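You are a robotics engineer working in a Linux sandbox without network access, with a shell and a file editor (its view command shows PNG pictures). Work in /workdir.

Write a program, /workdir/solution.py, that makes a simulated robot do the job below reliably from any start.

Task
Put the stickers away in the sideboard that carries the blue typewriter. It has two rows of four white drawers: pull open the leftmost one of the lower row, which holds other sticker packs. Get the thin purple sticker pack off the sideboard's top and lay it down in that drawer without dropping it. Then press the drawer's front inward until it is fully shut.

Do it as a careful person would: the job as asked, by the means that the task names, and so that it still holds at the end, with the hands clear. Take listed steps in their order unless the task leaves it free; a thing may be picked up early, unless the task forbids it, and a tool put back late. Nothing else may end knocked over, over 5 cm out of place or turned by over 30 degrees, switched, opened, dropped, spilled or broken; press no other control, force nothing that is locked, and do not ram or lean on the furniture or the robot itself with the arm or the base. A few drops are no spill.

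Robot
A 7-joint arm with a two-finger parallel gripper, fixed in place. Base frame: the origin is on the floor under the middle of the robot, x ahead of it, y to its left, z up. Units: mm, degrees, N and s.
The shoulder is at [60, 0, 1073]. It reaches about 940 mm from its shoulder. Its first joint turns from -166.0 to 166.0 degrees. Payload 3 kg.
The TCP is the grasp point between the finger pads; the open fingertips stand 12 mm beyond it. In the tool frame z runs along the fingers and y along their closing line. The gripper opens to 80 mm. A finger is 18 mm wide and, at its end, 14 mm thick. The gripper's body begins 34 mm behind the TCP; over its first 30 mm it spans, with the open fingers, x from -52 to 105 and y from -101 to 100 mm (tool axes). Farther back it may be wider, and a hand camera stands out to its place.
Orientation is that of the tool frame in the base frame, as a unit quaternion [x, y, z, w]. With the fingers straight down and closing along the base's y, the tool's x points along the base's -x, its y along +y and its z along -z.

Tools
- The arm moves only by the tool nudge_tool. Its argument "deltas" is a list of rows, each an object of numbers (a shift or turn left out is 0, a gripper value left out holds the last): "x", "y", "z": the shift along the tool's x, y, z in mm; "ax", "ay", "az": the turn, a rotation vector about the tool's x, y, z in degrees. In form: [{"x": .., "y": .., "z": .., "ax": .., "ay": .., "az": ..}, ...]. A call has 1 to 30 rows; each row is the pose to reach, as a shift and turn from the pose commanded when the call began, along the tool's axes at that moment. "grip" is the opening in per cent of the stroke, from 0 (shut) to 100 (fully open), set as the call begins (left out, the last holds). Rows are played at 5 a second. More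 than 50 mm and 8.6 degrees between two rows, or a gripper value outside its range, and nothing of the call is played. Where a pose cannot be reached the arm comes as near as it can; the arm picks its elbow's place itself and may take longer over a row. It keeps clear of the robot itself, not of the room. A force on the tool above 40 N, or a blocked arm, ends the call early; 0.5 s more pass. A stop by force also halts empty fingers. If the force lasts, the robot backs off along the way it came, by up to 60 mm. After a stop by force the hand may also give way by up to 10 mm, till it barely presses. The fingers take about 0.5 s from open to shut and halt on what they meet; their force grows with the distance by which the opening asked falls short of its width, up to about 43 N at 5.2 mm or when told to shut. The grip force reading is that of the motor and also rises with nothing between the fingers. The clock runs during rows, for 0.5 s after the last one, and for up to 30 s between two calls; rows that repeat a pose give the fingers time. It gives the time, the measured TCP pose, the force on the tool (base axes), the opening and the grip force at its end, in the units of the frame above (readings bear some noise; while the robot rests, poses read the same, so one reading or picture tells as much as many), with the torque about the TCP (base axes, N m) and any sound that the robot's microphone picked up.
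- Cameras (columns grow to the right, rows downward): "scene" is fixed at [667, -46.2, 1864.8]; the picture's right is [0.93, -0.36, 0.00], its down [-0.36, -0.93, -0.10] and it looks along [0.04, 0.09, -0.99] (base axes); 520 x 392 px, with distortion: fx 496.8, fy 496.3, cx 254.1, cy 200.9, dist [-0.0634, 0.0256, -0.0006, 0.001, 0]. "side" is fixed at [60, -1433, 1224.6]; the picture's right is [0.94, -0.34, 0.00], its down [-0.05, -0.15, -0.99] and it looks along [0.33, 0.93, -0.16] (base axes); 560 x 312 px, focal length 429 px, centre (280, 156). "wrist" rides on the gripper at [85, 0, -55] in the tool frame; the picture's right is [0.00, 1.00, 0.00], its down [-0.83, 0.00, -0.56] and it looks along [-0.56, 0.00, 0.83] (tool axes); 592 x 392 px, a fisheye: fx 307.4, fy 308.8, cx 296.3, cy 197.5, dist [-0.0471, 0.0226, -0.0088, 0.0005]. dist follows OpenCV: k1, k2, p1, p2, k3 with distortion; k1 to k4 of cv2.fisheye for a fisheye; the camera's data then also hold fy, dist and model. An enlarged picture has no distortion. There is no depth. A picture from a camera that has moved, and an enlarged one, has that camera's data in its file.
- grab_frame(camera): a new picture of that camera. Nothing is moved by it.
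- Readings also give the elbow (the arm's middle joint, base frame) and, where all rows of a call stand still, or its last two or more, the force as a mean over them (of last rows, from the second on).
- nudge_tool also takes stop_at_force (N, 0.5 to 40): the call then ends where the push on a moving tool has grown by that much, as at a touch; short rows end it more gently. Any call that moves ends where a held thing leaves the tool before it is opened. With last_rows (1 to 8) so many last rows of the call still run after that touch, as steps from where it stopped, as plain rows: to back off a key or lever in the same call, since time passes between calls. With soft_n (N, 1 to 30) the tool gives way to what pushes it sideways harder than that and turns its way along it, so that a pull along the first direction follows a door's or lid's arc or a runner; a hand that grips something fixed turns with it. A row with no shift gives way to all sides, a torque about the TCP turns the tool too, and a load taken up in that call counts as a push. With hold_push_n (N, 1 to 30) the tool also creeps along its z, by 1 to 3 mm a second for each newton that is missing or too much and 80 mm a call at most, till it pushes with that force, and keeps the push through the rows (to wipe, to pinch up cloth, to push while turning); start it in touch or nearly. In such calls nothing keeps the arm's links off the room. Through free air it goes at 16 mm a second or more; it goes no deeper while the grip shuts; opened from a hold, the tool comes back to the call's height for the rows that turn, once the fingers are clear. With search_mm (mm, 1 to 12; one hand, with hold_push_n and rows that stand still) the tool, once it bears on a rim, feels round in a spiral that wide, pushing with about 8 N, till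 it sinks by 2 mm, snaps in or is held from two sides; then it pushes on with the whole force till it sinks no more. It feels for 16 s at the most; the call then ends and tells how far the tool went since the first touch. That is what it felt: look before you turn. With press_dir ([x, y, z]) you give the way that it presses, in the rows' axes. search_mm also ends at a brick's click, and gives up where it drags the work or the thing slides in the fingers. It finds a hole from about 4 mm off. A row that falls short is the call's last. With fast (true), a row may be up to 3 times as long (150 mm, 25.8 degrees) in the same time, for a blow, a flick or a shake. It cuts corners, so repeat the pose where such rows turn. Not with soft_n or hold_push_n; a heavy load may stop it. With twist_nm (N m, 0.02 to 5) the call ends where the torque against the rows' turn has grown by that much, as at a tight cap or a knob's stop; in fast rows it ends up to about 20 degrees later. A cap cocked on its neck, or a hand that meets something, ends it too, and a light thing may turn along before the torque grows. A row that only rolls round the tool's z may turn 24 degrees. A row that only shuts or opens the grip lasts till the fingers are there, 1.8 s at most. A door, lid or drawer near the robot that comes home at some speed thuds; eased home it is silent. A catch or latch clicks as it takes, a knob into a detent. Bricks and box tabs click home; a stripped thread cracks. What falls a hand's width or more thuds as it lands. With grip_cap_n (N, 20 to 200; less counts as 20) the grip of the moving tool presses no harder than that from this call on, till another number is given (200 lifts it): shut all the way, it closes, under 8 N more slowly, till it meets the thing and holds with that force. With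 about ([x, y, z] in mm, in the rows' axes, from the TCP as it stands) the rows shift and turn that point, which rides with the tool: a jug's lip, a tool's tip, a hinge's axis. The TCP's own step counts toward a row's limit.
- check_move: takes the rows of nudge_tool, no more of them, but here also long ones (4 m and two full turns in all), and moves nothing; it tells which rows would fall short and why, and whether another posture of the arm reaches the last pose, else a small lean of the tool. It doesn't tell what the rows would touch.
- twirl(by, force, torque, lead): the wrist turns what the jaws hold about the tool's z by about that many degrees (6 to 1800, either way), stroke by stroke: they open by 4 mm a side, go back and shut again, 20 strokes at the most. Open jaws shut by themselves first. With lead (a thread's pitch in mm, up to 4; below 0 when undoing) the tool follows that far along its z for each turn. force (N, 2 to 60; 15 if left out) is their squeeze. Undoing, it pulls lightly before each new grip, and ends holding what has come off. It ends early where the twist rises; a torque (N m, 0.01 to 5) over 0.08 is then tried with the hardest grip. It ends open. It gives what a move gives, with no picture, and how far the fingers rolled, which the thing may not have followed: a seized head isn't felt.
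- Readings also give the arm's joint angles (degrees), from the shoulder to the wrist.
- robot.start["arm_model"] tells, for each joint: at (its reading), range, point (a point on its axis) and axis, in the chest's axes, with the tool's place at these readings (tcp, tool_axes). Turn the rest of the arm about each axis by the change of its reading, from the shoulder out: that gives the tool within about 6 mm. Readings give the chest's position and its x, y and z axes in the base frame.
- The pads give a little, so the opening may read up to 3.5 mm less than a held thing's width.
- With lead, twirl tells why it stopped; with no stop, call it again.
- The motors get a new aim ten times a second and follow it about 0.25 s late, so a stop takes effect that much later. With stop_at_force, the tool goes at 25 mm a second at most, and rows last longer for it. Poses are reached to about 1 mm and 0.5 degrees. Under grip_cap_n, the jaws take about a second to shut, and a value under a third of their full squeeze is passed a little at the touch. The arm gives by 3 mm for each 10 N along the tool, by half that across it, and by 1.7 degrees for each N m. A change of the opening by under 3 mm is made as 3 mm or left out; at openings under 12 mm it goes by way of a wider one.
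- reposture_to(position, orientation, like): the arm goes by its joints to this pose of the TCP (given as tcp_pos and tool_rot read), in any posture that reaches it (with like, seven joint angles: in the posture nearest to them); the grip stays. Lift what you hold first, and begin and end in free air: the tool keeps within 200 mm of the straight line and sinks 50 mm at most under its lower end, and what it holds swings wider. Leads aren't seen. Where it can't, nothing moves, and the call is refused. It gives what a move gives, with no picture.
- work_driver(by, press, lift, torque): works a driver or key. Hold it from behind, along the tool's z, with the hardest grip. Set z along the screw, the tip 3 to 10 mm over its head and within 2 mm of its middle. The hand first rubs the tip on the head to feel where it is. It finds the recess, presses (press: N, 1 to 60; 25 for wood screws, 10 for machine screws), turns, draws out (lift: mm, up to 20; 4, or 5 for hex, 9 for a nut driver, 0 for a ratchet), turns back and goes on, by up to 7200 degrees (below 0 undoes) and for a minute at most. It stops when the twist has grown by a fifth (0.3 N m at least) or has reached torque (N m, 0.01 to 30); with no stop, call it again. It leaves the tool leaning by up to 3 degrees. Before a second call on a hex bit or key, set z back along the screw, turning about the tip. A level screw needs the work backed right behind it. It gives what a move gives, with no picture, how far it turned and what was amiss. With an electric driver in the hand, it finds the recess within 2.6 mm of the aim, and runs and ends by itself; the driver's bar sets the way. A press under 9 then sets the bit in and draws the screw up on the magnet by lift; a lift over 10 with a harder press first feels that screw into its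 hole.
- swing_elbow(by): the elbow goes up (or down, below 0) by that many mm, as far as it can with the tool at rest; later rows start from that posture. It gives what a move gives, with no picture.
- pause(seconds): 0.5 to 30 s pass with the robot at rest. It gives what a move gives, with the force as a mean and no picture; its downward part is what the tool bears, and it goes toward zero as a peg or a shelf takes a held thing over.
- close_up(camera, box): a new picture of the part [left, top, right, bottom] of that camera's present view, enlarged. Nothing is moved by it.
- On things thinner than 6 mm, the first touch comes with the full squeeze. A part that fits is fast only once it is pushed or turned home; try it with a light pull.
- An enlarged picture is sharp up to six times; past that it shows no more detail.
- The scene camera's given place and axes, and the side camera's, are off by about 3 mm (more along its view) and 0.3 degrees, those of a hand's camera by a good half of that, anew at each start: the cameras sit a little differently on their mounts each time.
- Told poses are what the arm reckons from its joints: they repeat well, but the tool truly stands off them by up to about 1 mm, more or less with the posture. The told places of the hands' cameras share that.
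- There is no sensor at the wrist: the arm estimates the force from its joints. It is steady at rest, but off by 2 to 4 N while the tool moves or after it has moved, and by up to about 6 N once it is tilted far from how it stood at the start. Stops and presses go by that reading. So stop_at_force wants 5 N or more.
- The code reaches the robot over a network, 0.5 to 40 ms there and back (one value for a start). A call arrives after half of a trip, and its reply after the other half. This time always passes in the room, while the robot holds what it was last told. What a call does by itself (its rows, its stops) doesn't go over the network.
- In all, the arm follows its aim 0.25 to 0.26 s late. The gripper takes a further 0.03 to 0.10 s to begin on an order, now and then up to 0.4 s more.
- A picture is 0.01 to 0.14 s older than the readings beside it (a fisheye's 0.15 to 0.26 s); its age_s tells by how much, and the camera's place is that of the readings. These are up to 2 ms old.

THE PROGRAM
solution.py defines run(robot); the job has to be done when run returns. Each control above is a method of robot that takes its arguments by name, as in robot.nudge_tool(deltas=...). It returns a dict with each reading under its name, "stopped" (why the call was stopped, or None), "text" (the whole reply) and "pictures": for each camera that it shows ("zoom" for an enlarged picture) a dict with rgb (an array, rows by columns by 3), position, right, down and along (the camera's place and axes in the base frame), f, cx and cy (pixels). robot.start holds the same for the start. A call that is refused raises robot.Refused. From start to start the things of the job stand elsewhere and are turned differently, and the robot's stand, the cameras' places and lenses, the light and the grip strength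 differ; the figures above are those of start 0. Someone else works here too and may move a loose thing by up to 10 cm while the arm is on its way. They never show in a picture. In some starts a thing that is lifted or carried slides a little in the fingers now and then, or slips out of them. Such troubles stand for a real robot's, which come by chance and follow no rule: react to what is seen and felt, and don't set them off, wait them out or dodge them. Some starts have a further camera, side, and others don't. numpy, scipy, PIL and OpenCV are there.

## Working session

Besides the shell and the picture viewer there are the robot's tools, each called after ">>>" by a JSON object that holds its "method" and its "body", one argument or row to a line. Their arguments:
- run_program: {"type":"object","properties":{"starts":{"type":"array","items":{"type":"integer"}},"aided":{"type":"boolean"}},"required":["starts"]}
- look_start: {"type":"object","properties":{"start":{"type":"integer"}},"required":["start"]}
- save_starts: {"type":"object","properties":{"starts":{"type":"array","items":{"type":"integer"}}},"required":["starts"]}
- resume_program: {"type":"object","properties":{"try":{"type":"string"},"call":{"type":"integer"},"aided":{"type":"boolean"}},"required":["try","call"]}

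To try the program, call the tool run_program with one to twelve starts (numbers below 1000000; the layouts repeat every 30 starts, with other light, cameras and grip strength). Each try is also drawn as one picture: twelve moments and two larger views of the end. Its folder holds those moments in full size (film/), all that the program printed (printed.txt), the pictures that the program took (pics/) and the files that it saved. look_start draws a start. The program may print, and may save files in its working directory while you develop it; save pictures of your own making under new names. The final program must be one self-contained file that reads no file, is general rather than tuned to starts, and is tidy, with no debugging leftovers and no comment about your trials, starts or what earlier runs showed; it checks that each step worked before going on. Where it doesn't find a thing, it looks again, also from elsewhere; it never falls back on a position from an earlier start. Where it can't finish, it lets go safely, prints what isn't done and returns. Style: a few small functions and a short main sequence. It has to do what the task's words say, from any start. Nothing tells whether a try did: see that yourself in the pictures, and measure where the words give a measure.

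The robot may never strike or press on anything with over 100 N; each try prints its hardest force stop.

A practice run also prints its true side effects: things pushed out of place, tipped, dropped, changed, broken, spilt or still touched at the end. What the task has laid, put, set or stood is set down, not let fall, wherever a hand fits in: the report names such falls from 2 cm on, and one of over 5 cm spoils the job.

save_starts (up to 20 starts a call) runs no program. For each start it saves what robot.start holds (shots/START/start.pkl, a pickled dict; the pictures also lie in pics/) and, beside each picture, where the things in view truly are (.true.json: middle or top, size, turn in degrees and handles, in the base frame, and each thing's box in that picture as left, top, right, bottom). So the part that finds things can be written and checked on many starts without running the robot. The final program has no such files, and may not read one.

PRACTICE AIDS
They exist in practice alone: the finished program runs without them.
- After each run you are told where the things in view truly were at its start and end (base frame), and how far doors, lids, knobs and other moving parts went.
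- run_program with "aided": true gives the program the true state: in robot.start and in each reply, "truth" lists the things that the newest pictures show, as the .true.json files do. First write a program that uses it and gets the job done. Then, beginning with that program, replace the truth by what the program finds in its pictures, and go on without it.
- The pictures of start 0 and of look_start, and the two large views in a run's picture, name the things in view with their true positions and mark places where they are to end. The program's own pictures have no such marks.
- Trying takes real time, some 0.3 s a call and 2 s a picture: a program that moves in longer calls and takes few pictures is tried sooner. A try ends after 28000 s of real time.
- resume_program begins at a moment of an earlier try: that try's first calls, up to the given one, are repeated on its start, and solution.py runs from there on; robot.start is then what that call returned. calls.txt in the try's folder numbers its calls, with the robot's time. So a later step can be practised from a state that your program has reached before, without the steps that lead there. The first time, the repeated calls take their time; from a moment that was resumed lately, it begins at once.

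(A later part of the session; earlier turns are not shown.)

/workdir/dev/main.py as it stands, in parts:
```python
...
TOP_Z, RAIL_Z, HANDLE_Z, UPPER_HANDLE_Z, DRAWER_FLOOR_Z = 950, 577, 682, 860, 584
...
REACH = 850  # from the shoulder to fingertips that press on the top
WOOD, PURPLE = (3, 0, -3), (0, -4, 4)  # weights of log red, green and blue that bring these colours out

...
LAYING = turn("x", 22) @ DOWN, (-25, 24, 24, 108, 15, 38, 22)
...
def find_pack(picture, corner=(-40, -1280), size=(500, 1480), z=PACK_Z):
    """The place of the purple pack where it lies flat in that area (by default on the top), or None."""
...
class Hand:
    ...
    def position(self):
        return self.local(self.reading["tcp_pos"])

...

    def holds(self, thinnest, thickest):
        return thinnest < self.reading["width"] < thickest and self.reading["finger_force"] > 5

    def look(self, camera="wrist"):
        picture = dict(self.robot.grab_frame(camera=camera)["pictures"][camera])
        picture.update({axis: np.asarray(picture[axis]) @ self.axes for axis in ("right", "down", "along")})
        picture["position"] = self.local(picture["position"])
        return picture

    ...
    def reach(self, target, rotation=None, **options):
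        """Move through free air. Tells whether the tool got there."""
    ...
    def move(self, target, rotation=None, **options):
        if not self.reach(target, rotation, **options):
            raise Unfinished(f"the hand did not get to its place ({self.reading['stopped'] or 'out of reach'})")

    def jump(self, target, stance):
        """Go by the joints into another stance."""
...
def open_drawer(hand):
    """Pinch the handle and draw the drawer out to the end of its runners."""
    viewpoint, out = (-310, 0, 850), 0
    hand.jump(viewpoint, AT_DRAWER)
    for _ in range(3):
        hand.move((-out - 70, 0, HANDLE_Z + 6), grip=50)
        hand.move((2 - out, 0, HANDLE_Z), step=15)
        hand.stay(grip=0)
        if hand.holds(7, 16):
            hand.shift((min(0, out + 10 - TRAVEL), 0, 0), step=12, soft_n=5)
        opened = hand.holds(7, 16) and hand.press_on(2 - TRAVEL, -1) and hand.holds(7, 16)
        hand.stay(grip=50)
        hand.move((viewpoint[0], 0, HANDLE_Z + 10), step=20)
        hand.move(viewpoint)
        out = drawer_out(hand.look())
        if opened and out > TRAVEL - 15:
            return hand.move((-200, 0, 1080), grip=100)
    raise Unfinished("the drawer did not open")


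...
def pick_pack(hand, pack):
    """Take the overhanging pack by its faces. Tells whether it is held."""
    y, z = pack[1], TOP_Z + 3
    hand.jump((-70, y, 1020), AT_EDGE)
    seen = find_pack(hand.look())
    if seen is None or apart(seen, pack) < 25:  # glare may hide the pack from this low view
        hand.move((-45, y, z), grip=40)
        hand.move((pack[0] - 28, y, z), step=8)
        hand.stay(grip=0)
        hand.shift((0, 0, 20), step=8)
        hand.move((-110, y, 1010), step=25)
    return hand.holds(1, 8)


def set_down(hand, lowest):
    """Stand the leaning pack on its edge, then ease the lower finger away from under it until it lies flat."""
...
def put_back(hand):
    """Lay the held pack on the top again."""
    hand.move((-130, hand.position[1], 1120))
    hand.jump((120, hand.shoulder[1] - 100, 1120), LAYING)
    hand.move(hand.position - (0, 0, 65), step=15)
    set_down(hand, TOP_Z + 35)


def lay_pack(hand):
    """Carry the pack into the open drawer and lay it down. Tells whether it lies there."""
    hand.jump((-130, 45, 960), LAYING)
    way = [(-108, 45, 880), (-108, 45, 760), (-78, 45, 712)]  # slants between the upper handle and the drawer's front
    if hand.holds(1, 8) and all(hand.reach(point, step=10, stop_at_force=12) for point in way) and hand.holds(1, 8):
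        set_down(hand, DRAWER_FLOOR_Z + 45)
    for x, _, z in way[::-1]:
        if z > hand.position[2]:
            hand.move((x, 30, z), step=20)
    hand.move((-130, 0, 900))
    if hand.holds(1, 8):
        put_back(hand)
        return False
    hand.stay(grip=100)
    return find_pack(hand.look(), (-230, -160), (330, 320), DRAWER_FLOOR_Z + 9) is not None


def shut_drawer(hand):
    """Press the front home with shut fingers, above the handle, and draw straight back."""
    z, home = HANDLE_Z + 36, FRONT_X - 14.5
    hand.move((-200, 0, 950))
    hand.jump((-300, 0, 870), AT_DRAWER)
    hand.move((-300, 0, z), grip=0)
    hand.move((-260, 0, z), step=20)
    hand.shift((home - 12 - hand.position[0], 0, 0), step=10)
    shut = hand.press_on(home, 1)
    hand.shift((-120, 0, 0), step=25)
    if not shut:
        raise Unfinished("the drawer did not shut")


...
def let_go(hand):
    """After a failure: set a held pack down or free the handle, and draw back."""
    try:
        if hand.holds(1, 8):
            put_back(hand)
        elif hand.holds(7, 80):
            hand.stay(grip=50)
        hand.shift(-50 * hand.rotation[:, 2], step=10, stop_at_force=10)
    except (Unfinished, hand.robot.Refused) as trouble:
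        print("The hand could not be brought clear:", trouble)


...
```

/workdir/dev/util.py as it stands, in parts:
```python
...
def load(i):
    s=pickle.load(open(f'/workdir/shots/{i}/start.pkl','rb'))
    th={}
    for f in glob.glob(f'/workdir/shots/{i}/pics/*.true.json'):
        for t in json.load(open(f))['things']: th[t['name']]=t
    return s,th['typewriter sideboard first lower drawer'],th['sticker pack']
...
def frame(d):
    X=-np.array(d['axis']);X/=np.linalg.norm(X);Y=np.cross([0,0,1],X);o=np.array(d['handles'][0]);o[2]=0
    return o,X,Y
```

```bash
cd /workdir/dev; cp main.py main_012.py; python - <<'E'
s=open('main.py').read()
s=s.replace('''WOOD, PURPLE = (3, 0, -3), (0, -4, 4)''','''PACK, HANDLE = (1, 7), (7, 16)  # between these openings the shut fingers hold the one or the other
WOOD, PURPLE = (3, 0, -3), (0, -4, 4)''')
s=s.replace('''    def holds(self, thinnest, thickest):
        return thinnest < self.reading["width"] < thickest and self.reading["finger_force"] > 5''','''    def holds(self, thing):
        return thing[0] < self.reading["width"] <= thing[1] and self.reading["finger_force"] > 5''')
s=s.replace('holds(1, 8)','holds(PACK)').replace('holds(7, 16)','holds(HANDLE)').replace('holds(7, 80)','holds(HANDLE)')
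a=s.index('def lay_pack(hand)');b=s.index('def shut_drawer')
s=s[:a]+'''def pack_in_drawer(hand):
    """Look for the pack in the drawer, from several places since sunlight may wash its colour out."""
    for viewpoint, camera in (((-130, 0, 900), "wrist"), ((-108, 30, 790), "wrist"), ((-260, -100, 1000), "scene")):
        hand.move(viewpoint, grip=100)
        if find_pack(hand.look(camera), (-230, -160), (330, 320), DRAWER_FLOOR_Z + 9) is not None:
            return True
    return False


def lay_pack(hand):
    """Carry the pack into the open drawer and lay it down. Tells whether it was felt or seen to get there."""
    hand.jump((-130, 45, 960), LAYING)
    way = [(-108, 45, 880), (-108, 45, 760), (-78, 45, 712)]  # slants between the upper handle and the drawer's front
    laid = all(hand.holds(PACK) and hand.reach(point, step=10, stop_at_force=12) for point in way) and hand.holds(PACK)
    if laid:
        set_down(hand, DRAWER_FLOOR_Z + 45)
    for x, _, z in way[::-1]:
        if z > hand.position[2]:
            hand.move((x, 30, z), step=20)
    if hand.holds(PACK):
        put_back(hand)
        return False
    seen = pack_in_drawer(hand)
    if laid and not seen:
        print("The pack was let go on the drawer's floor, but the pictures do not confirm that it lies flat.")
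    return laid or seen


'''+s[b:]
open('main.py','w').write(s)
E
sed -n 1,200p plan.py | head -120; cat t7.py
```

```text
from util import *
from kin import *
np.set_printoptions(precision=0,suppress=True,linewidth=170)
def rot(a,d): return Rot.from_euler(a,d,degrees=True).as_matrix()
def boxes(out):
    B={'cab':([34,-1300,0],[460,1700,950]),'top':([20,-1300,930],[460,1700,950]),'type':([70,-110,950],[400,230,1100]),'uh':([-6,-56,854],[34,56,866]),'uh2':([-6,-420,854],[34,-306,866]),'uh3':([-6,-780,854],[34,-668,866]),'wall':([460,-1300,0],[600,1700,2500])}
    B['front']=([34-out,-172,578],[50-out,172,755]);B['lh']=([-6-out,-56,676],[34-out,56,688])
    if out:
        B['sl']=([34-out,150,578],[34,160,710]);B['sr']=([34-out,-160,578],[34,-150,710]);B['floor']=([34-out,-160,570],[34,160,589])
    return B
HAND=np.array([[x,y,z] for x in(-32,0,32) for y in np.linspace(-101,101,9) for z in(-34,-67,-100)]+[[-52,y,z] for y in(55,100) for z in(-34,-75)]+[[x,y,z] for x in(70,105) for y in(-18,18) for z in(-40,-80)])
def clear(arm,q,F,o,B,fingers=False):
    p,R,P,A=arm.fk(q)
    pts=[(p+HAND@R.T,0,'hand')]
    if fingers: pts.append((p+np.array([[0,y,12] for y in(-50,0,50)])@R.T,9,'fing'))
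    t=np.linspace(0,1,8)[:,None]
    z=R[:,2];w=P[5];f=p-z*210
    pts+=[(p-z*(110+140*t),52,'l7'),(w+(f-w)*t,60,'l6'),(P[3]+(w-P[3])*t,62,'fore'),(w+A[5]*(t*2-1)*75,55,'plate')]
    best=(1e9,'')
    for X,r,n in pts:
        X=(X-o)@F
        for k,(a,b) in B.items():
            d=np.linalg.norm(np.maximum(0,np.maximum(np.array(a)-X,X-np.array(b))),axis=1).min()-r
            best=min(best,(round(d),n+'-'+k))
    return best
def cyl(c,a,t0,t1,r0,r1=None,n=5):
    r1=r0 if r1 is None else r1
    u=np.cross(a,[.3,.5,.81]);u/=np.linalg.norm(u);v=np.cross(a,u)
    th=np.linspace(0,2*np.pi,20,endpoint=False)[:,None]
    return np.vstack([c+a*t+r*(np.cos(th)*u+np.sin(th)*v) for t,r in zip(np.linspace(t0,t1,n),np.linspace(r0,r1,n))])
def body(arm,q):
    p,R,P,A=arm.fk(q);z=R[:,2];w=P[5];f=p-z*((p-w)@z);u=(f-w)/np.linalg.norm(f-w)
    return {'hand':p+HAND@R.T,'l7':np.vstack([cyl(p,-z,100,262,46,n=8),p+np.array([[-62+y,-62-y,zz] for y in(-14,14) for zz in(-110,-140)])@R.T]),
      'l6':np.vstack([cyl(w,A[5],-50,50,50),cyl(w,u,0,88,46)]),
      'plate':np.vstack([cyl(w,A[5],50,125,52,42),cyl(w+A[5]*88,-A[4],0,180,40)]),
      'fore':np.vstack([cyl(w,-A[4],160,400,60,n=8),cyl(P[3],A[3],-100,100,62)])}
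def clear(arm,q,F,o,B,skip=(),n=1):
    res=[]
    for nm,X in body(arm,q).items():
        X=(X-o)@F
        for k,(a,b) in B.items():
            if nm+'-'+k in skip: continue
            d=np.maximum(np.array(a)-X,X-np.array(b))
            d=(np.linalg.norm(np.maximum(0,d),axis=1)+np.minimum(d.max(1),0)).min()
            res.append((round(d),nm+'-'+k))
    return sorted(res)[0] if n==1 else sorted(res)[:n]
from plan import *
DOWN=axes([0,0,-1],[-1,0,0]);L=rot('x',22)@DOWN
for i in (1,):
    s,d,pk=load(i);o,X,Y=frame(d);F=np.c_[X,Y,[0,0,1]];arm=Arm(s);B=boxes(260)
    P=o+F@[-130,45,960];q,e=arm.ik(P,F@L,[np.degrees(np.arctan2(P[1],P[0]-60))-25,24,24,108,15,38,22]);print(i)
    for z in range(800,690,-8):
        row=[]
        for x in range(-122,-62,4):
            y=45 if z>630 else 0
            q2,e=arm.ik(o+F@[x,y,z],F@L,q);c=clear(arm,q2,F,o,B,skip=('hand-floor',))
            row.append((c[0],x,c[1]))
        q=q2;print('  ',z,' '.join(f'{r[0]:3}' for r in row),max(row))
```

```bash
cd /workdir/dev; python - <<'E'
from util import *
np.set_printoptions(precision=0,suppress=True,linewidth=170)
for i in range(30):
    s,d,p=load(i);o,X,Y=frame(d);F=np.c_[X,Y,[0,0,1]]
    sh=(np.array([60,0,1073])-o)@F; c=(np.array(p['centre'])-o)@F
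    sc=(np.array(s['pictures']['scene']['position'])-o)@F
    print(i,'shoulder',sh,'pack',c,round((p['yaw']-np.degrees(np.arctan2(X[1],X[0]))+180)%360-180),'dist',round(np.linalg.norm((c-sh)[:2])),'scene',sc)
E
```

```text
0 shoulder [-648. -323. 1073.] pack [ 152. -411.  952.] -5 dist 805 scene [ -41. -369. 1865.]
1 shoulder [-648. -323. 1073.] pack [ 152. -475.  952.] -5 dist 814 scene [ -17. -578. 1809.]
2 shoulder [-648. -273. 1073.] pack [ 152. -397.  952.] -5 dist 810 scene [-152.  -46. 1877.]
3 shoulder [-648. -373. 1073.] pack [ 152. -398.  952.] -5 dist 800 scene [-261. -217. 2222.]
4 shoulder [-665. -416. 1073.] pack [ 152. -221.  952.] -5 dist 840 scene [-108.   -5. 1884.]
5 shoulder [-598. -373. 1073.] pack [ 152. -468.  952.] -5 dist 756 scene [-147. -266. 1883.]
6 shoulder [-665. -415. 1073.] pack [  96. -352.  952.] -5 dist 764 scene [-125.  -29. 1877.]
7 shoulder [-648. -373. 1073.] pack [ 152. -423.  952.] -5 dist 802 scene [-170. -284. 1876.]
8 shoulder [-698. -323. 1073.] pack [ 152. -421.  952.] -5 dist 856 scene [ -70. -293. 1880.]
9 shoulder [-598. -373. 1073.] pack [ 152. -473.  952.] -5 dist 757 scene [-121. -410. 1864.]
10 shoulder [-716. -366. 1073.] pack [ 152. -459.  952.] -5 dist 873 scene [-227. -296. 1872.]
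11 shoulder [-648. -323. 1073.] pack [ 152. -518.  952.] -5 dist 823 scene [-297. -346. 1858.]
12 shoulder [-598. -323. 1073.] pack [ 152. -384.  952.] -5 dist 752 scene [-145. -305. 1872.]
13 shoulder [-648. -323. 1073.] pack [ 152. -315.  952.] -5 dist 800 scene [-228.  322. 2152.]
14 shoulder [-598. -323. 1073.] pack [ 152. -228.  952.] -5 dist 756 scene [ -86.  -32. 1883.]
15 shoulder [-648. -323. 1073.] pack [ 152. -273.  952.] -5 dist 802 scene [-188.  -98. 1882.]
16 shoulder [-698. -323. 1073.] pack [  72. -353.  952.] -5 dist 771 scene [ -16. -414. 1875.]
17 shoulder [-648. -323. 1073.] pack [ 152. -394.  952.] -5 dist 803 scene [-134. -453. 1872.]
18 shoulder [-648. -323. 1073.] pack [  92. -353.  952.] -5 dist 741 scene [ -84. -331. 1867.]
19 shoulder [-716. -366. 1073.] pack [ 152. -194.  952.] -5 dist 884 scene [-433.  -38. 1851.]
20 shoulder [-648. -323. 1073.] pack [ 152. -322.  952.] -5 dist 800 scene [ -79. -224. 1882.]
21 shoulder [-648. -323. 1073.] pack [ 152. -453.  952.] -5 dist 810 scene [ -62.  193. 1809.]
22 shoulder [-648. -323. 1073.] pack [  70. -353.  952.] -5 dist 719 scene [ -75. -296. 1874.]
23 shoulder [-648. -373. 1073.] pack [ 152. -466.  952.] -5 dist 805 scene [-308. -476. 1817.]
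24 shoulder [-665. -281. 1073.] pack [ 114. -353.  952.] -5 dist 783 scene [ -44. -500. 1816.]
25 shoulder [-648. -323. 1073.] pack [ 152. -464.  952.] -5 dist 812 scene [-228. -350. 1864.]
26 shoulder [-598. -273. 1073.] pack [ 152. -448.  952.] -5 dist 770 scene [-172. -413. 1857.]
27 shoulder [-648. -323. 1073.] pack [  52. -353.  952.] -5 dist 701 scene [-430.  -20. 1806.]
28 shoulder [-598. -373. 1073.] pack [ 152. -442.  952.] -5 dist 753 scene [-218.  -49. 1866.]
29 shoulder [-648. -273. 1073.] pack [  94. -353.  952.] -5 dist 746 scene [-434. -490. 2139.]
```

```bash
cd /workdir/dev; python - <<'E'
s=open('main.py').read()
s=s.replace('''((-260, -100, 1000), "scene")):
        hand.move(viewpoint, grip=100)''','''((-240, -100, 1000), "scene")):
        hand.reach(viewpoint, grip=100)''')
open('main.py','w').write(s)
E
cat main.py log.py > ../solution.py; python -c "import ast;ast.parse(open('../solution.py').read())"; awk 'length>120' main.py
```

```text
(no output)
```

>>> {"method": "run_program", "body": {
  "starts": [14,15,16,17,18,20,21,22,23,25,26,28]
}}

```text
start 14: the program ran to its end; ended at 134 s after 68 calls; force stops 0; side effects: none; picture: runs/013_start14/film.png
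truly, at the start (base frame, mm): typewriter sideboard first lower drawer middle [810.0, 323.0, 635.0], slid to 0.0 (shut 0.0, open 260.0); sticker pack middle [810.0, 95.0, 952.0], turned -5.0 degrees
truly, at the end (base frame, mm): typewriter sideboard first lower drawer middle [810.0, 323.0, 635.0], slid to -0.0 (shut 0.0, open 260.0); sticker pack middle [838.0, 384.0, 592.0], turned 89.0 degrees; typewriter sideboard first upper drawer middle [810.0, 323.0, 813.0], slid to 0.0 (shut 0.0, open 260.0); space bar middle [741.0, 360.0, 984.0], slid to -0.0 (shut 0.0, open 8.0); letter n key middle [760.0, 326.0, 992.0], slid to -0.0 (shut 0.0, open 9.0); letter m key middle [760.0, 304.0, 992.0], slid to -0.0 (shut 0.0, open 9.0); letter b key middle [760.0, 349.0, 992.0], slid to -0.0 (shut 0.0, open 9.0); letter v key middle [760.0, 371.0, 992.0], slid to -0.0 (shut 0.0, open 9.0); letter c key middle [760.0, 394.0, 992.0], slid to -0.0 (shut 0.0, open 9.0); letter x key middle [760.0, 416.0, 992.0], slid to -0.0 (shut 0.0, open 9.0); letter z key middle [760.0, 439.0, 992.0], slid to -0.0 (shut 0.0, open 9.0); letter j key middle [781.0, 315.0, 1001.0], slid to -0.0 (shut 0.0, open 9.0); letter h key middle [781.0, 337.0, 1001.0], slid to -0.0 (shut 0.0, open 9.0); letter k key middle [781.0, 292.0, 1001.0], slid to -0.0 (shut 0.0, open 9.0); letter g key middle [781.0, 360.0, 1001.0], slid to -0.0 (shut 0.0, open 9.0); letter l key middle [781.0, 270.0, 1001.0], slid to -0.0 (shut 0.0, open 9.0)
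truly, parts that move: typewriter sideboard first lower drawer slides from 0 (shut) to 260 (open) mm: 0 at the start, 0 to 260 on the way, -0 at the end; space bar slides from 0 (shut) to 8 (open) mm: -0 at the start, -0 to -0 on the way, -0 at the end; letter m key slides from 0 (shut) to 9 (open) mm: -0 at the start, -0 to -0 on the way, -0 at the end; letter n key slides from 0 (shut) to 9 (open) mm: -0 at the start, -0 to -0 on the way, -0 at the end; letter b key slides from 0 (shut) to 9 (open) mm: -0 at the start, -0 to -0 on the way, -0 at the end; letter v key slides from 0 (shut) to 9 (open) mm: -0 at the start, -0 to -0 on the way, -0 at the end; letter c key slides from 0 (shut) to 9 (open) mm: -0 at the start, -0 to -0 on the way, -0 at the end; letter k key slides from 0 (shut) to 9 (open) mm: -0 at the start, -0 to -0 on the way, -0 at the end

start 15: the program ran to its end; ended at 132 s after 66 calls; force stops 0; side effects: none; picture: runs/013_start15/film.png
truly, at the start (base frame, mm): typewriter sideboard first lower drawer middle [860.0, 323.0, 635.0], slid to 0.0 (shut 0.0, open 260.0); sticker pack middle [860.0, 50.0, 952.0], turned -5.0 degrees
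truly, at the end (base frame, mm): typewriter sideboard first lower drawer middle [860.0, 323.0, 635.0], slid to -0.0 (shut 0.0, open 260.0); sticker pack middle [889.0, 384.0, 592.0], turned 90.0 degrees; typewriter sideboard first upper drawer middle [860.0, 323.0, 813.0], slid to 0.0 (shut 0.0, open 260.0); space bar middle [791.0, 360.0, 984.0], slid to -0.0 (shut 0.0, open 8.0); letter n key middle [810.0, 326.0, 992.0], slid to -0.0 (shut 0.0, open 9.0); letter m key middle [810.0, 304.0, 992.0], slid to -0.0 (shut 0.0, open 9.0); letter b key middle [810.0, 349.0, 992.0], slid to -0.0 (shut 0.0, open 9.0); letter v key middle [810.0, 371.0, 992.0], slid to -0.0 (shut 0.0, open 9.0); letter c key middle [810.0, 394.0, 992.0], slid to -0.0 (shut 0.0, open 9.0); letter x key middle [810.0, 416.0, 992.0], slid to -0.0 (shut 0.0, open 9.0); letter z key middle [810.0, 439.0, 992.0], slid to -0.0 (shut 0.0, open 9.0); letter j key middle [831.0, 315.0, 1001.0], slid to -0.0 (shut 0.0, open 9.0); letter h key middle [831.0, 337.0, 1001.0], slid to -0.0 (shut 0.0, open 9.0); letter k key middle [831.0, 292.0, 1001.0], slid to -0.0 (shut 0.0, open 9.0); letter g key middle [831.0, 360.0, 1001.0], slid to -0.0 (shut 0.0, open 9.0); letter l key middle [831.0, 270.0, 1001.0], slid to -0.0 (shut 0.0, open 9.0)
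truly, parts that move: typewriter sideboard first lower drawer slides from 0 (shut) to 260 (open) mm: 0 at the start, 0 to 260 on the way, -0 at the end; space bar slides from 0 (shut) to 8 (open) mm: -0 at the start, -0 to -0 on the way, -0 at the end; letter m key slides from 0 (shut) to 9 (open) mm: -0 at the start, -0 to -0 on the way, -0 at the end; letter n key slides from 0 (shut) to 9 (open) mm: -0 at the start, -0 to -0 on the way, -0 at the end; letter b key slides from 0 (shut) to 9 (open) mm: -0 at the start, -0 to -0 on the way, -0 at the end; letter v key slides from 0 (shut) to 9 (open) mm: -0 at the start, -0 to -0 on the way, -0 at the end; letter c key slides from 0 (shut) to 9 (open) mm: -0 at the start, -0 to -0 on the way, -0 at the end; letter k key slides from 0 (shut) to 9 (open) mm: -0 at the start, -0 to -0 on the way, -0 at the end

start 16: the program ran to its end; ended at 131 s after 66 calls; force stops 0; side effects: none; picture: runs/013_start16/film.png
truly, at the start (base frame, mm): typewriter sideboard first lower drawer middle [910.0, 323.0, 635.0], slid to 0.0 (shut 0.0, open 260.0); sticker pack middle [830.0, -30.0, 952.0], turned -5.0 degrees
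truly, at the end (base frame, mm): typewriter sideboard first lower drawer middle [910.0, 323.0, 635.0], slid to 0.0 (shut 0.0, open 260.0); sticker pack middle [938.0, 383.0, 592.0], turned 89.0 degrees; typewriter sideboard first upper drawer middle [910.0, 323.0, 813.0], slid to 0.0 (shut 0.0, open 260.0); space bar middle [841.0, 360.0, 984.0], slid to -0.0 (shut 0.0, open 8.0); letter n key middle [860.0, 326.0, 992.0], slid to -0.0 (shut 0.0, open 9.0); letter m key middle [860.0, 304.0, 992.0], slid to -0.0 (shut 0.0, open 9.0); letter b key middle [860.0, 349.0, 992.0], slid to -0.0 (shut 0.0, open 9.0); letter v key middle [860.0, 371.0, 992.0], slid to -0.0 (shut 0.0, open 9.0); letter c key middle [860.0, 394.0, 992.0], slid to -0.0 (shut 0.0, open 9.0); letter j key middle [881.0, 315.0, 1001.0], slid to -0.0 (shut 0.0, open 9.0); letter h key middle [881.0, 337.0, 1001.0], slid to -0.0 (shut 0.0, open 9.0); letter k key middle [881.0, 292.0, 1001.0], slid to -0.0 (shut 0.0, open 9.0); letter g key middle [881.0, 360.0, 1001.0], slid to -0.0 (shut 0.0, open 9.0); letter l key middle [881.0, 270.0, 1001.0], slid to -0.0 (shut 0.0, open 9.0); letter f key middle [881.0, 382.0, 1001.0], slid to -0.0 (shut 0.0, open 9.0); letter d key middle [881.0, 405.0, 1001.0], slid to -0.0 (shut 0.0, open 9.0)
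truly, parts that move: typewriter sideboard first lower drawer slides from 0 (shut) to 260 (open) mm: 0 at the start, 0 to 260 on the way, 0 at the end; space bar slides from 0 (shut) to 8 (open) mm: -0 at the start, -0 to -0 on the way, -0 at the end; letter m key slides from 0 (shut) to 9 (open) mm: -0 at the start, -0 to -0 on the way, -0 at the end; letter n key slides from 0 (shut) to 9 (open) mm: -0 at the start, -0 to -0 on the way, -0 at the end; letter b key slides from 0 (shut) to 9 (open) mm: -0 at the start, -0 to -0 on the way, -0 at the end; letter v key slides from 0 (shut) to 9 (open) mm: -0 at the start, -0 to -0 on the way, -0 at the end; letter c key slides from 0 (shut) to 9 (open) mm: -0 at the start, -0 to -0 on the way, -0 at the end; letter k key slides from 0 (shut) to 9 (open) mm: -0 at the start, -0 to -0 on the way, -0 at the end

start 17: the program ran to its end; ended at 138 s after 74 calls; force stops 0; side effects: none; picture: runs/013_start17/film.png
truly, at the start (base frame, mm): typewriter sideboard first lower drawer middle [860.0, 323.0, 635.0], slid to 0.0 (shut 0.0, open 260.0); sticker pack middle [860.0, -71.0, 952.0], turned -5.0 degrees
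truly, at the end (base frame, mm): typewriter sideboard first lower drawer middle [860.0, 323.0, 635.0], slid to -0.0 (shut 0.0, open 260.0); sticker pack middle [888.0, 388.0, 592.0], turned 91.0 degrees; typewriter sideboard first upper drawer middle [860.0, 323.0, 813.0], slid to 0.0 (shut 0.0, open 260.0); space bar middle [791.0, 360.0, 984.0], slid to -0.0 (shut 0.0, open 8.0); letter n key middle [810.0, 326.0, 992.0], slid to -0.0 (shut 0.0, open 9.0); letter b key middle [810.0, 349.0, 992.0], slid to -0.0 (shut 0.0, open 9.0); letter m key middle [810.0, 304.0, 992.0], slid to -0.0 (shut 0.0, open 9.0); letter v key middle [810.0, 371.0, 992.0], slid to -0.0 (shut 0.0, open 9.0); letter c key middle [810.0, 394.0, 992.0], slid to -0.0 (shut 0.0, open 9.0); letter x key middle [810.0, 416.0, 992.0], slid to -0.0 (shut 0.0, open 9.0); letter z key middle [810.0, 439.0, 992.0], slid to -0.0 (shut 0.0, open 9.0); letter h key middle [831.0, 337.0, 1001.0], slid to -0.0 (shut 0.0, open 9.0); letter j key middle [831.0, 315.0, 1001.0], slid to -0.0 (shut 0.0, open 9.0); letter g key middle [831.0, 360.0, 1001.0], slid to -0.0 (shut 0.0, open 9.0); letter k key middle [831.0, 292.0, 1001.0], slid to -0.0 (shut 0.0, open 9.0); letter f key middle [831.0, 382.0, 1001.0], slid to -0.0 (shut 0.0, open 9.0)
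truly, parts that move: typewriter sideboard first lower drawer slides from 0 (shut) to 260 (open) mm: 0 at the start, 0 to 260 on the way, -0 at the end; space bar slides from 0 (shut) to 8 (open) mm: -0 at the start, -0 to -0 on the way, -0 at the end; letter m key slides from 0 (shut) to 9 (open) mm: -0 at the start, -0 to -0 on the way, -0 at the end; letter n key slides from 0 (shut) to 9 (open) mm: -0 at the start, -0 to -0 on the way, -0 at the end; letter b key slides from 0 (shut) to 9 (open) mm: -0 at the start, -0 to -0 on the way, -0 at the end; letter v key slides from 0 (shut) to 9 (open) mm: -0 at the start, -0 to -0 on the way, -0 at the end; letter c key slides from 0 (shut) to 9 (open) mm: -0 at the start, -0 to -0 on the way, -0 at the end; letter k key slides from 0 (shut) to 9 (open) mm: -0 at the start, -0 to -0 on the way, -0 at the end

start 18: the program ran to its end; ended at 139 s after 74 calls; force stops 0; side effects: none; picture: runs/013_start18/film.png
truly, at the start (base frame, mm): typewriter sideboard first lower drawer middle [860.0, 323.0, 635.0], slid to 0.0 (shut 0.0, open 260.0); sticker pack middle [800.0, -30.0, 952.0], turned -5.0 degrees
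truly, at the end (base frame, mm): typewriter sideboard first lower drawer middle [860.0, 323.0, 635.0], slid to -0.0 (shut 0.0, open 260.0); sticker pack middle [895.0, 383.0, 592.0], turned 90.0 degrees; typewriter sideboard first upper drawer middle [860.0, 323.0, 813.0], slid to 0.0 (shut 0.0, open 260.0); space bar middle [791.0, 360.0, 984.0], slid to -0.0 (shut 0.0, open 8.0); letter n key middle [810.0, 326.0, 992.0], slid to -0.0 (shut 0.0, open 9.0); letter m key middle [810.0, 304.0, 992.0], slid to -0.0 (shut 0.0, open 9.0); letter b key middle [810.0, 349.0, 992.0], slid to -0.0 (shut 0.0, open 9.0); letter v key middle [810.0, 371.0, 992.0], slid to -0.0 (shut 0.0, open 9.0); letter c key middle [810.0, 394.0, 992.0], slid to -0.0 (shut 0.0, open 9.0); letter x key middle [810.0, 416.0, 992.0], slid to -0.0 (shut 0.0, open 9.0); letter j key middle [831.0, 315.0, 1001.0], slid to -0.0 (shut 0.0, open 9.0); letter z key middle [810.0, 439.0, 992.0], slid to -0.0 (shut 0.0, open 9.0); letter h key middle [831.0, 337.0, 1001.0], slid to -0.0 (shut 0.0, open 9.0); letter k key middle [831.0, 292.0, 1001.0], slid to -0.0 (shut 0.0, open 9.0); letter g key middle [831.0, 360.0, 1001.0], slid to -0.0 (shut 0.0, open 9.0); letter l key middle [831.0, 270.0, 1001.0], slid to -0.0 (shut 0.0, open 9.0)
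truly, parts that move: typewriter sideboard first lower drawer slides from 0 (shut) to 260 (open) mm: 0 at the start, 0 to 260 on the way, -0 at the end; space bar slides from 0 (shut) to 8 (open) mm: -0 at the start, -0 to -0 on the way, -0 at the end; letter m key slides from 0 (shut) to 9 (open) mm: -0 at the start, -0 to -0 on the way, -0 at the end; letter n key slides from 0 (shut) to 9 (open) mm: -0 at the start, -0 to -0 on the way, -0 at the end; letter b key slides from 0 (shut) to 9 (open) mm: -0 at the start, -0 to -0 on the way, -0 at the end; letter v key slides from 0 (shut) to 9 (open) mm: -0 at the start, -0 to -0 on the way, -0 at the end; letter c key slides from 0 (shut) to 9 (open) mm: -0 at the start, -0 to -0 on the way, -0 at the end; letter k key slides from 0 (shut) to 9 (open) mm: -0 at the start, -0 to -0 on the way, -0 at the end

start 20: the program ran to its end; ended at 131 s after 66 calls; force stops 0; side effects: none; picture: runs/013_start20/film.png
truly, at the start (base frame, mm): typewriter sideboard first lower drawer middle [860.0, 323.0, 635.0], slid to 0.0 (shut 0.0, open 260.0); sticker pack middle [860.0, 1.0, 952.0], turned -5.0 degrees; letter l key middle [831.0, 270.0, 1001.0], slid to -0.0 (shut 0.0, open 9.0); letter p key middle [852.0, 259.0, 1010.0], slid to -0.0 (shut 0.0, open 9.0); letter m key middle [810.0, 304.0, 992.0], slid to -0.0 (shut 0.0, open 9.0); letter k key middle [831.0, 292.0, 1001.0], slid to -0.0 (shut 0.0, open 9.0); letter o key middle [852.0, 281.0, 1010.0], slid to -0.0 (shut 0.0, open 9.0); letter n key middle [810.0, 326.0, 992.0], slid to -0.0 (shut 0.0, open 9.0); letter j key middle [831.0, 315.0, 1001.0], slid to -0.0 (shut 0.0, open 9.0); digit 0 key middle [873.0, 270.0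, 1019.0], slid to -0.0 (shut 0.0, open 9.0); letter i key middle [852.0, 304.0, 1010.0], slid to -0.0 (shut 0.0, open 9.0); space bar middle [791.0, 360.0, 984.0], slid to -0.0 (shut 0.0, open 8.0); letter b key middle [810.0, 349.0, 992.0], slid to -0.0 (shut 0.0, open 9.0); digit 9 key middle [873.0, 292.0, 1019.0], slid to -0.0 (shut 0.0, open 9.0); letter h key middle [831.0, 337.0, 1001.0], slid to -0.0 (shut 0.0, open 9.0); letter u key middle [852.0, 326.0, 1010.0], slid to -0.0 (shut 0.0, open 9.0)
truly, at the end (base frame, mm): typewriter sideboard first lower drawer middle [860.0, 323.0, 635.0], slid to -0.0 (shut 0.0, open 260.0); sticker pack middle [886.0, 386.0, 592.0], turned 90.0 degrees; typewriter sideboard first upper drawer middle [860.0, 323.0, 813.0], slid to 0.0 (shut 0.0, open 260.0); space bar middle [791.0, 360.0, 984.0], slid to -0.0 (shut 0.0, open 8.0); letter n key middle [810.0, 326.0, 992.0], slid to -0.0 (shut 0.0, open 9.0); letter m key middle [810.0, 304.0, 992.0], slid to -0.0 (shut 0.0, open 9.0); letter b key middle [810.0, 349.0, 992.0], slid to -0.0 (shut 0.0, open 9.0); letter v key middle [810.0, 371.0, 992.0], slid to -0.0 (shut 0.0, open 9.0); letter c key middle [810.0, 394.0, 992.0], slid to -0.0 (shut 0.0, open 9.0); letter x key middle [810.0, 416.0, 992.0], slid to -0.0 (shut 0.0, open 9.0); letter z key middle [810.0, 439.0, 992.0], slid to -0.0 (shut 0.0, open 9.0); letter j key middle [831.0, 315.0, 1001.0], slid to -0.0 (shut 0.0, open 9.0); letter h key middle [831.0, 337.0, 1001.0], slid to -0.0 (shut 0.0, open 9.0); letter k key middle [831.0, 292.0, 1001.0], slid to -0.0 (shut 0.0, open 9.0); letter g key middle [831.0, 360.0, 1001.0], slid to -0.0 (shut 0.0, open 9.0); letter l key middle [831.0, 270.0, 1001.0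], slid to -0.0 (shut 0.0, open 9.0)
truly, parts that move: typewriter sideboard first lower drawer slides from 0 (shut) to 260 (open) mm: 0 at the start, 0 to 260 on the way, -0 at the end; letter l key slides from 0 (shut) to 9 (open) mm: -0 at the start, -0 to -0 on the way, -0 at the end; letter p key slides from 0 (shut) to 9 (open) mm: -0 at the start, -0 to -0 on the way, -0 at the end; letter m key slides from 0 (shut) to 9 (open) mm: -0 at the start, -0 to -0 on the way, -0 at the end; letter k key slides from 0 (shut) to 9 (open) mm: -0 at the start, -0 to -0 on the way, -0 at the end; letter o key slides from 0 (shut) to 9 (open) mm: -0 at the start, -0 to -0 on the way, -0 at the end; letter n key slides from 0 (shut) to 9 (open) mm: -0 at the start, -0 to -0 on the way, -0 at the end; letter j key slides from 0 (shut) to 9 (open) mm: -0 at the start, -0 to -0 on the way, -0 at the end

start 21: the program ran to its end; ended at 132 s after 66 calls; force stops 0; side effects: none; picture: runs/013_start21/film.png
truly, at the start (base frame, mm): typewriter sideboard first lower drawer middle [860.0, 323.0, 635.0], slid to 0.0 (shut 0.0, open 260.0); sticker pack middle [860.0, -130.0, 952.0], turned -5.0 degrees
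truly, at the end (base frame, mm): typewriter sideboard first lower drawer middle [860.0, 323.0, 635.0], slid to -0.0 (shut 0.0, open 260.0); sticker pack middle [887.0, 392.0, 592.0], turned 89.0 degrees; typewriter sideboard first upper drawer middle [860.0, 323.0, 813.0], slid to 0.0 (shut 0.0, open 260.0); space bar middle [791.0, 360.0, 984.0], slid to -0.0 (shut 0.0, open 8.0); letter n key middle [810.0, 326.0, 992.0], slid to -0.0 (shut 0.0, open 9.0); letter m key middle [810.0, 304.0, 992.0], slid to -0.0 (shut 0.0, open 9.0); letter b key middle [810.0, 349.0, 992.0], slid to -0.0 (shut 0.0, open 9.0); letter v key middle [810.0, 371.0, 992.0], slid to -0.0 (shut 0.0, open 9.0); letter c key middle [810.0, 394.0, 992.0], slid to -0.0 (shut 0.0, open 9.0); letter x key middle [810.0, 416.0, 992.0], slid to -0.0 (shut 0.0, open 9.0); letter z key middle [810.0, 439.0, 992.0], slid to -0.0 (shut 0.0, open 9.0); letter j key middle [831.0, 315.0, 1001.0], slid to -0.0 (shut 0.0, open 9.0); letter h key middle [831.0, 337.0, 1001.0], slid to -0.0 (shut 0.0, open 9.0); letter k key middle [831.0, 292.0, 1001.0], slid to -0.0 (shut 0.0, open 9.0); letter g key middle [831.0, 360.0, 1001.0], slid to -0.0 (shut 0.0, open 9.0); letter l key middle [831.0, 270.0, 1001.0], slid to -0.0 (shut 0.0, open 9.0)
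truly, parts that move: typewriter sideboard first lower drawer slides from 0 (shut) to 260 (open) mm: 0 at the start, 0 to 260 on the way, -0 at the end; space bar slides from 0 (shut) to 8 (open) mm: -0 at the start, -0 to -0 on the way, -0 at the end; letter m key slides from 0 (shut) to 9 (open) mm: -0 at the start, -0 to -0 on the way, -0 at the end; letter n key slides from 0 (shut) to 9 (open) mm: -0 at the start, -0 to -0 on the way, -0 at the end; letter b key slides from 0 (shut) to 9 (open) mm: -0 at the start, -0 to -0 on the way, -0 at the end; letter v key slides from 0 (shut) to 9 (open) mm: -0 at the start, -0 to -0 on the way, -0 at the end; letter c key slides from 0 (shut) to 9 (open) mm: -0 at the start, -0 to -0 on the way, -0 at the end; letter k key slides from 0 (shut) to 9 (open) mm: -0 at the start, -0 to -0 on the way, -0 at the end

start 22: the program ran to its end; ended at 131 s after 66 calls; force stops 0; side effects: none; picture: runs/013_start22/film.png
truly, at the start (base frame, mm): typewriter sideboard first lower drawer middle [860.0, 323.0, 635.0], slid to 0.0 (shut 0.0, open 260.0); sticker pack middle [778.0, -30.0, 952.0], turned -5.0 degrees
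truly, at the end (base frame, mm): typewriter sideboard first lower drawer middle [860.0, 323.0, 635.0], slid to 0.0 (shut 0.0, open 260.0); sticker pack middle [887.0, 384.0, 592.0], turned 89.0 degrees; typewriter sideboard first upper drawer middle [860.0, 323.0, 813.0], slid to 0.0 (shut 0.0, open 260.0); space bar middle [791.0, 360.0, 984.0], slid to -0.0 (shut 0.0, open 8.0); letter n key middle [810.0, 326.0, 992.0], slid to -0.0 (shut 0.0, open 9.0); letter m key middle [810.0, 304.0, 992.0], slid to -0.0 (shut 0.0, open 9.0); letter b key middle [810.0, 349.0, 992.0], slid to -0.0 (shut 0.0, open 9.0); letter v key middle [810.0, 371.0, 992.0], slid to -0.0 (shut 0.0, open 9.0); letter c key middle [810.0, 394.0, 992.0], slid to -0.0 (shut 0.0, open 9.0); letter x key middle [810.0, 416.0, 992.0], slid to -0.0 (shut 0.0, open 9.0); letter z key middle [810.0, 439.0, 992.0], slid to -0.0 (shut 0.0, open 9.0); letter j key middle [831.0, 315.0, 1001.0], slid to -0.0 (shut 0.0, open 9.0); letter h key middle [831.0, 337.0, 1001.0], slid to -0.0 (shut 0.0, open 9.0); letter k key middle [831.0, 292.0, 1001.0], slid to -0.0 (shut 0.0, open 9.0); letter g key middle [831.0, 360.0, 1001.0], slid to -0.0 (shut 0.0, open 9.0); letter l key middle [831.0, 270.0, 1001.0], slid to -0.0 (shut 0.0, open 9.0)
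truly, parts that move: typewriter sideboard first lower drawer slides from 0 (shut) to 260 (open) mm: 0 at the start, 0 to 260 on the way, 0 at the end; space bar slides from 0 (shut) to 8 (open) mm: -0 at the start, -0 to -0 on the way, -0 at the end; letter m key slides from 0 (shut) to 9 (open) mm: -0 at the start, -0 to -0 on the way, -0 at the end; letter n key slides from 0 (shut) to 9 (open) mm: -0 at the start, -0 to -0 on the way, -0 at the end; letter b key slides from 0 (shut) to 9 (open) mm: -0 at the start, -0 to -0 on the way, -0 at the end; letter v key slides from 0 (shut) to 9 (open) mm: -0 at the start, -0 to -0 on the way, -0 at the end; letter c key slides from 0 (shut) to 9 (open) mm: -0 at the start, -0 to -0 on the way, -0 at the end; letter k key slides from 0 (shut) to 9 (open) mm: -0 at the start, -0 to -0 on the way, -0 at the end

start 23: the program ran to its end; ended at 160 s after 86 calls; force stops 0; side effects: none; picture: runs/013_start23/film.png
truly, at the start (base frame, mm): typewriter sideboard first lower drawer middle [860.0, 373.0, 635.0], slid to 0.0 (shut 0.0, open 260.0); sticker pack middle [860.0, -93.0, 952.0], turned -5.0 degrees
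truly, at the end (base frame, mm): typewriter sideboard first lower drawer middle [860.0, 373.0, 635.0], slid to 0.0 (shut 0.0, open 260.0); sticker pack middle [889.0, 433.0, 592.0], turned 89.0 degrees; typewriter sideboard first upper drawer middle [860.0, 373.0, 813.0], slid to 0.0 (shut 0.0, open 260.0); space bar middle [791.0, 410.0, 984.0], slid to -0.0 (shut 0.0, open 8.0); letter n key middle [810.0, 376.0, 992.0], slid to -0.0 (shut 0.0, open 9.0); letter m key middle [810.0, 354.0, 992.0], slid to -0.0 (shut 0.0, open 9.0); letter b key middle [810.0, 399.0, 992.0], slid to -0.0 (shut 0.0, open 9.0); letter v key middle [810.0, 421.0, 992.0], slid to -0.0 (shut 0.0, open 9.0); letter c key middle [810.0, 444.0, 992.0], slid to -0.0 (shut 0.0, open 9.0); letter x key middle [810.0, 466.0, 992.0], slid to -0.0 (shut 0.0, open 9.0); letter z key middle [810.0, 489.0, 992.0], slid to -0.0 (shut 0.0, open 9.0); letter j key middle [831.0, 365.0, 1001.0], slid to -0.0 (shut 0.0, open 9.0); letter h key middle [831.0, 387.0, 1001.0], slid to -0.0 (shut 0.0, open 9.0); letter k key middle [831.0, 342.0, 1001.0], slid to -0.0 (shut 0.0, open 9.0); letter g key middle [831.0, 410.0, 1001.0], slid to -0.0 (shut 0.0, open 9.0); letter l key middle [831.0, 320.0, 1001.0], slid to -0.0 (shut 0.0, open 9.0)
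truly, parts that move: typewriter sideboard first lower drawer slides from 0 (shut) to 260 (open) mm: 0 at the start, 0 to 260 on the way, 0 at the end; space bar slides from 0 (shut) to 8 (open) mm: -0 at the start, -0 to -0 on the way, -0 at the end; letter m key slides from 0 (shut) to 9 (open) mm: -0 at the start, -0 to -0 on the way, -0 at the end; letter n key slides from 0 (shut) to 9 (open) mm: -0 at the start, -0 to -0 on the way, -0 at the end; letter b key slides from 0 (shut) to 9 (open) mm: -0 at the start, -0 to -0 on the way, -0 at the end; letter v key slides from 0 (shut) to 9 (open) mm: -0 at the start, -0 to -0 on the way, -0 at the end; letter c key slides from 0 (shut) to 9 (open) mm: -0 at the start, -0 to -0 on the way, -0 at the end; letter k key slides from 0 (shut) to 9 (open) mm: -0 at the start, -0 to -0 on the way, -0 at the end

start 25: the program ran to its end; ended at 128 s after 66 calls; force stops 0; side effects: none; picture: runs/013_start25/film.png
truly, at the start (base frame, mm): typewriter sideboard first lower drawer middle [860.0, 323.0, 635.0], slid to 0.0 (shut 0.0, open 260.0); sticker pack middle [860.0, -141.0, 952.0], turned -5.0 degrees
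truly, at the end (base frame, mm): typewriter sideboard first lower drawer middle [860.0, 323.0, 635.0], slid to -0.0 (shut 0.0, open 260.0); sticker pack middle [888.0, 386.0, 592.0], turned 89.0 degrees; typewriter sideboard first upper drawer middle [860.0, 323.0, 813.0], slid to 0.0 (shut 0.0, open 260.0); space bar middle [791.0, 360.0, 984.0], slid to -0.0 (shut 0.0, open 8.0); letter n key middle [810.0, 326.0, 992.0], slid to -0.0 (shut 0.0, open 9.0); letter m key middle [810.0, 304.0, 992.0], slid to -0.0 (shut 0.0, open 9.0); letter b key middle [810.0, 349.0, 992.0], slid to -0.0 (shut 0.0, open 9.0); letter v key middle [810.0, 371.0, 992.0], slid to -0.0 (shut 0.0, open 9.0); letter c key middle [810.0, 394.0, 992.0], slid to -0.0 (shut 0.0, open 9.0); letter x key middle [810.0, 416.0, 992.0], slid to -0.0 (shut 0.0, open 9.0); letter z key middle [810.0, 439.0, 992.0], slid to -0.0 (shut 0.0, open 9.0); letter j key middle [831.0, 315.0, 1001.0], slid to -0.0 (shut 0.0, open 9.0); letter h key middle [831.0, 337.0, 1001.0], slid to -0.0 (shut 0.0, open 9.0); letter k key middle [831.0, 292.0, 1001.0], slid to -0.0 (shut 0.0, open 9.0); letter g key middle [831.0, 360.0, 1001.0], slid to -0.0 (shut 0.0, open 9.0); letter l key middle [831.0, 270.0, 1001.0], slid to -0.0 (shut 0.0, open 9.0)
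truly, parts that move: typewriter sideboard first lower drawer slides from 0 (shut) to 260 (open) mm: 0 at the start, 0 to 260 on the way, -0 at the end; space bar slides from 0 (shut) to 8 (open) mm: -0 at the start, -0 to -0 on the way, -0 at the end; letter m key slides from 0 (shut) to 9 (open) mm: -0 at the start, -0 to -0 on the way, -0 at the end; letter n key slides from 0 (shut) to 9 (open) mm: -0 at the start, -0 to -0 on the way, -0 at the end; letter b key slides from 0 (shut) to 9 (open) mm: -0 at the start, -0 to -0 on the way, -0 at the end; letter v key slides from 0 (shut) to 9 (open) mm: -0 at the start, -0 to -0 on the way, -0 at the end; letter c key slides from 0 (shut) to 9 (open) mm: -0 at the start, -0 to -0 on the way, -0 at the end; letter k key slides from 0 (shut) to 9 (open) mm: -0 at the start, -0 to -0 on the way, -0 at the end

start 26: the program ran to its end; ended at 136 s after 74 calls; force stops 0; side effects: none; picture: runs/013_start26/film.png
truly, at the start (base frame, mm): typewriter sideboard first lower drawer middle [810.0, 273.0, 635.0], slid to 0.0 (shut 0.0, open 260.0); sticker pack middle [810.0, -175.0, 952.0], turned -5.0 degrees
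truly, at the end (base frame, mm): typewriter sideboard first lower drawer middle [810.0, 273.0, 635.0], slid to -0.0 (shut 0.0, open 260.0); sticker pack middle [838.0, 333.0, 592.0], turned 90.0 degrees; typewriter sideboard first upper drawer middle [810.0, 273.0, 813.0], slid to 0.0 (shut 0.0, open 260.0); space bar middle [741.0, 310.0, 984.0], slid to -0.0 (shut 0.0, open 8.0); letter n key middle [760.0, 276.0, 992.0], slid to -0.0 (shut 0.0, open 9.0); letter m key middle [760.0, 254.0, 992.0], slid to -0.0 (shut 0.0, open 9.0); letter b key middle [760.0, 299.0, 992.0], slid to -0.0 (shut 0.0, open 9.0); letter v key middle [760.0, 321.0, 992.0], slid to -0.0 (shut 0.0, open 9.0); letter c key middle [760.0, 344.0, 992.0], slid to -0.0 (shut 0.0, open 9.0); letter x key middle [760.0, 366.0, 992.0], slid to -0.0 (shut 0.0, open 9.0); letter z key middle [760.0, 389.0, 992.0], slid to -0.0 (shut 0.0, open 9.0); letter j key middle [781.0, 265.0, 1001.0], slid to -0.0 (shut 0.0, open 9.0); letter h key middle [781.0, 287.0, 1001.0], slid to -0.0 (shut 0.0, open 9.0); letter k key middle [781.0, 242.0, 1001.0], slid to -0.0 (shut 0.0, open 9.0); letter g key middle [781.0, 310.0, 1001.0], slid to -0.0 (shut 0.0, open 9.0); letter l key middle [781.0, 220.0, 1001.0], slid to -0.0 (shut 0.0, open 9.0)
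truly, parts that move: typewriter sideboard first lower drawer slides from 0 (shut) to 260 (open) mm: 0 at the start, 0 to 260 on the way, -0 at the end; space bar slides from 0 (shut) to 8 (open) mm: -0 at the start, -0 to -0 on the way, -0 at the end; letter m key slides from 0 (shut) to 9 (open) mm: -0 at the start, -0 to -0 on the way, -0 at the end; letter n key slides from 0 (shut) to 9 (open) mm: -0 at the start, -0 to -0 on the way, -0 at the end; letter b key slides from 0 (shut) to 9 (open) mm: -0 at the start, -0 to -0 on the way, -0 at the end; letter v key slides from 0 (shut) to 9 (open) mm: -0 at the start, -0 to -0 on the way, -0 at the end; letter c key slides from 0 (shut) to 9 (open) mm: -0 at the start, -0 to -0 on the way, -0 at the end; letter k key slides from 0 (shut) to 9 (open) mm: -0 at the start, -0 to -0 on the way, -0 at the end

start 28: the program ran to its end; ended at 141 s after 74 calls; force stops 0; side effects: none; picture: runs/013_start28/film.png
truly, at the start (base frame, mm): typewriter sideboard first lower drawer middle [810.0, 373.0, 635.0], slid to 0.0 (shut 0.0, open 260.0); sticker pack middle [810.0, -69.0, 952.0], turned -5.0 degrees
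truly, at the end (base frame, mm): typewriter sideboard first lower drawer middle [810.0, 373.0, 635.0], slid to -0.0 (shut 0.0, open 260.0); sticker pack middle [843.0, 437.0, 592.0], turned 91.0 degrees; typewriter sideboard first upper drawer middle [810.0, 373.0, 813.0], slid to 0.0 (shut 0.0, open 260.0); space bar middle [741.0, 410.0, 984.0], slid to -0.0 (shut 0.0, open 8.0); letter n key middle [760.0, 376.0, 992.0], slid to -0.0 (shut 0.0, open 9.0); letter b key middle [760.0, 399.0, 992.0], slid to -0.0 (shut 0.0, open 9.0); letter m key middle [760.0, 354.0, 992.0], slid to -0.0 (shut 0.0, open 9.0); letter v key middle [760.0, 421.0, 992.0], slid to -0.0 (shut 0.0, open 9.0); letter c key middle [760.0, 444.0, 992.0], slid to -0.0 (shut 0.0, open 9.0); letter x key middle [760.0, 466.0, 992.0], slid to -0.0 (shut 0.0, open 9.0); letter z key middle [760.0, 489.0, 992.0], slid to -0.0 (shut 0.0, open 9.0); letter h key middle [781.0, 387.0, 1001.0], slid to -0.0 (shut 0.0, open 9.0); letter j key middle [781.0, 365.0, 1001.0], slid to -0.0 (shut 0.0, open 9.0); letter g key middle [781.0, 410.0, 1001.0], slid to -0.0 (shut 0.0, open 9.0); letter k key middle [781.0, 342.0, 1001.0], slid to -0.0 (shut 0.0, open 9.0); letter f key middle [781.0, 432.0, 1001.0], slid to -0.0 (shut 0.0, open 9.0)
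truly, parts that move: typewriter sideboard first lower drawer slides from 0 (shut) to 260 (open) mm: 0 at the start, 0 to 260 on the way, -0 at the end; space bar slides from 0 (shut) to 8 (open) mm: -0 at the start, -0 to -0 on the way, -0 at the end; letter m key slides from 0 (shut) to 9 (open) mm: -0 at the start, -0 to -0 on the way, -0 at the end; letter n key slides from 0 (shut) to 9 (open) mm: -0 at the start, -0 to -0 on the way, -0 at the end; letter b key slides from 0 (shut) to 9 (open) mm: -0 at the start, -0 to -0 on the way, -0 at the end; letter v key slides from 0 (shut) to 9 (open) mm: -0 at the start, -0 to -0 on the way, -0 at the end; letter c key slides from 0 (shut) to 9 (open) mm: -0 at the start, -0 to -0 on the way, -0 at the end; letter k key slides from 0 (shut) to 9 (open) mm: -0 at the start, -0 to -0 on the way, -0 at the end
```

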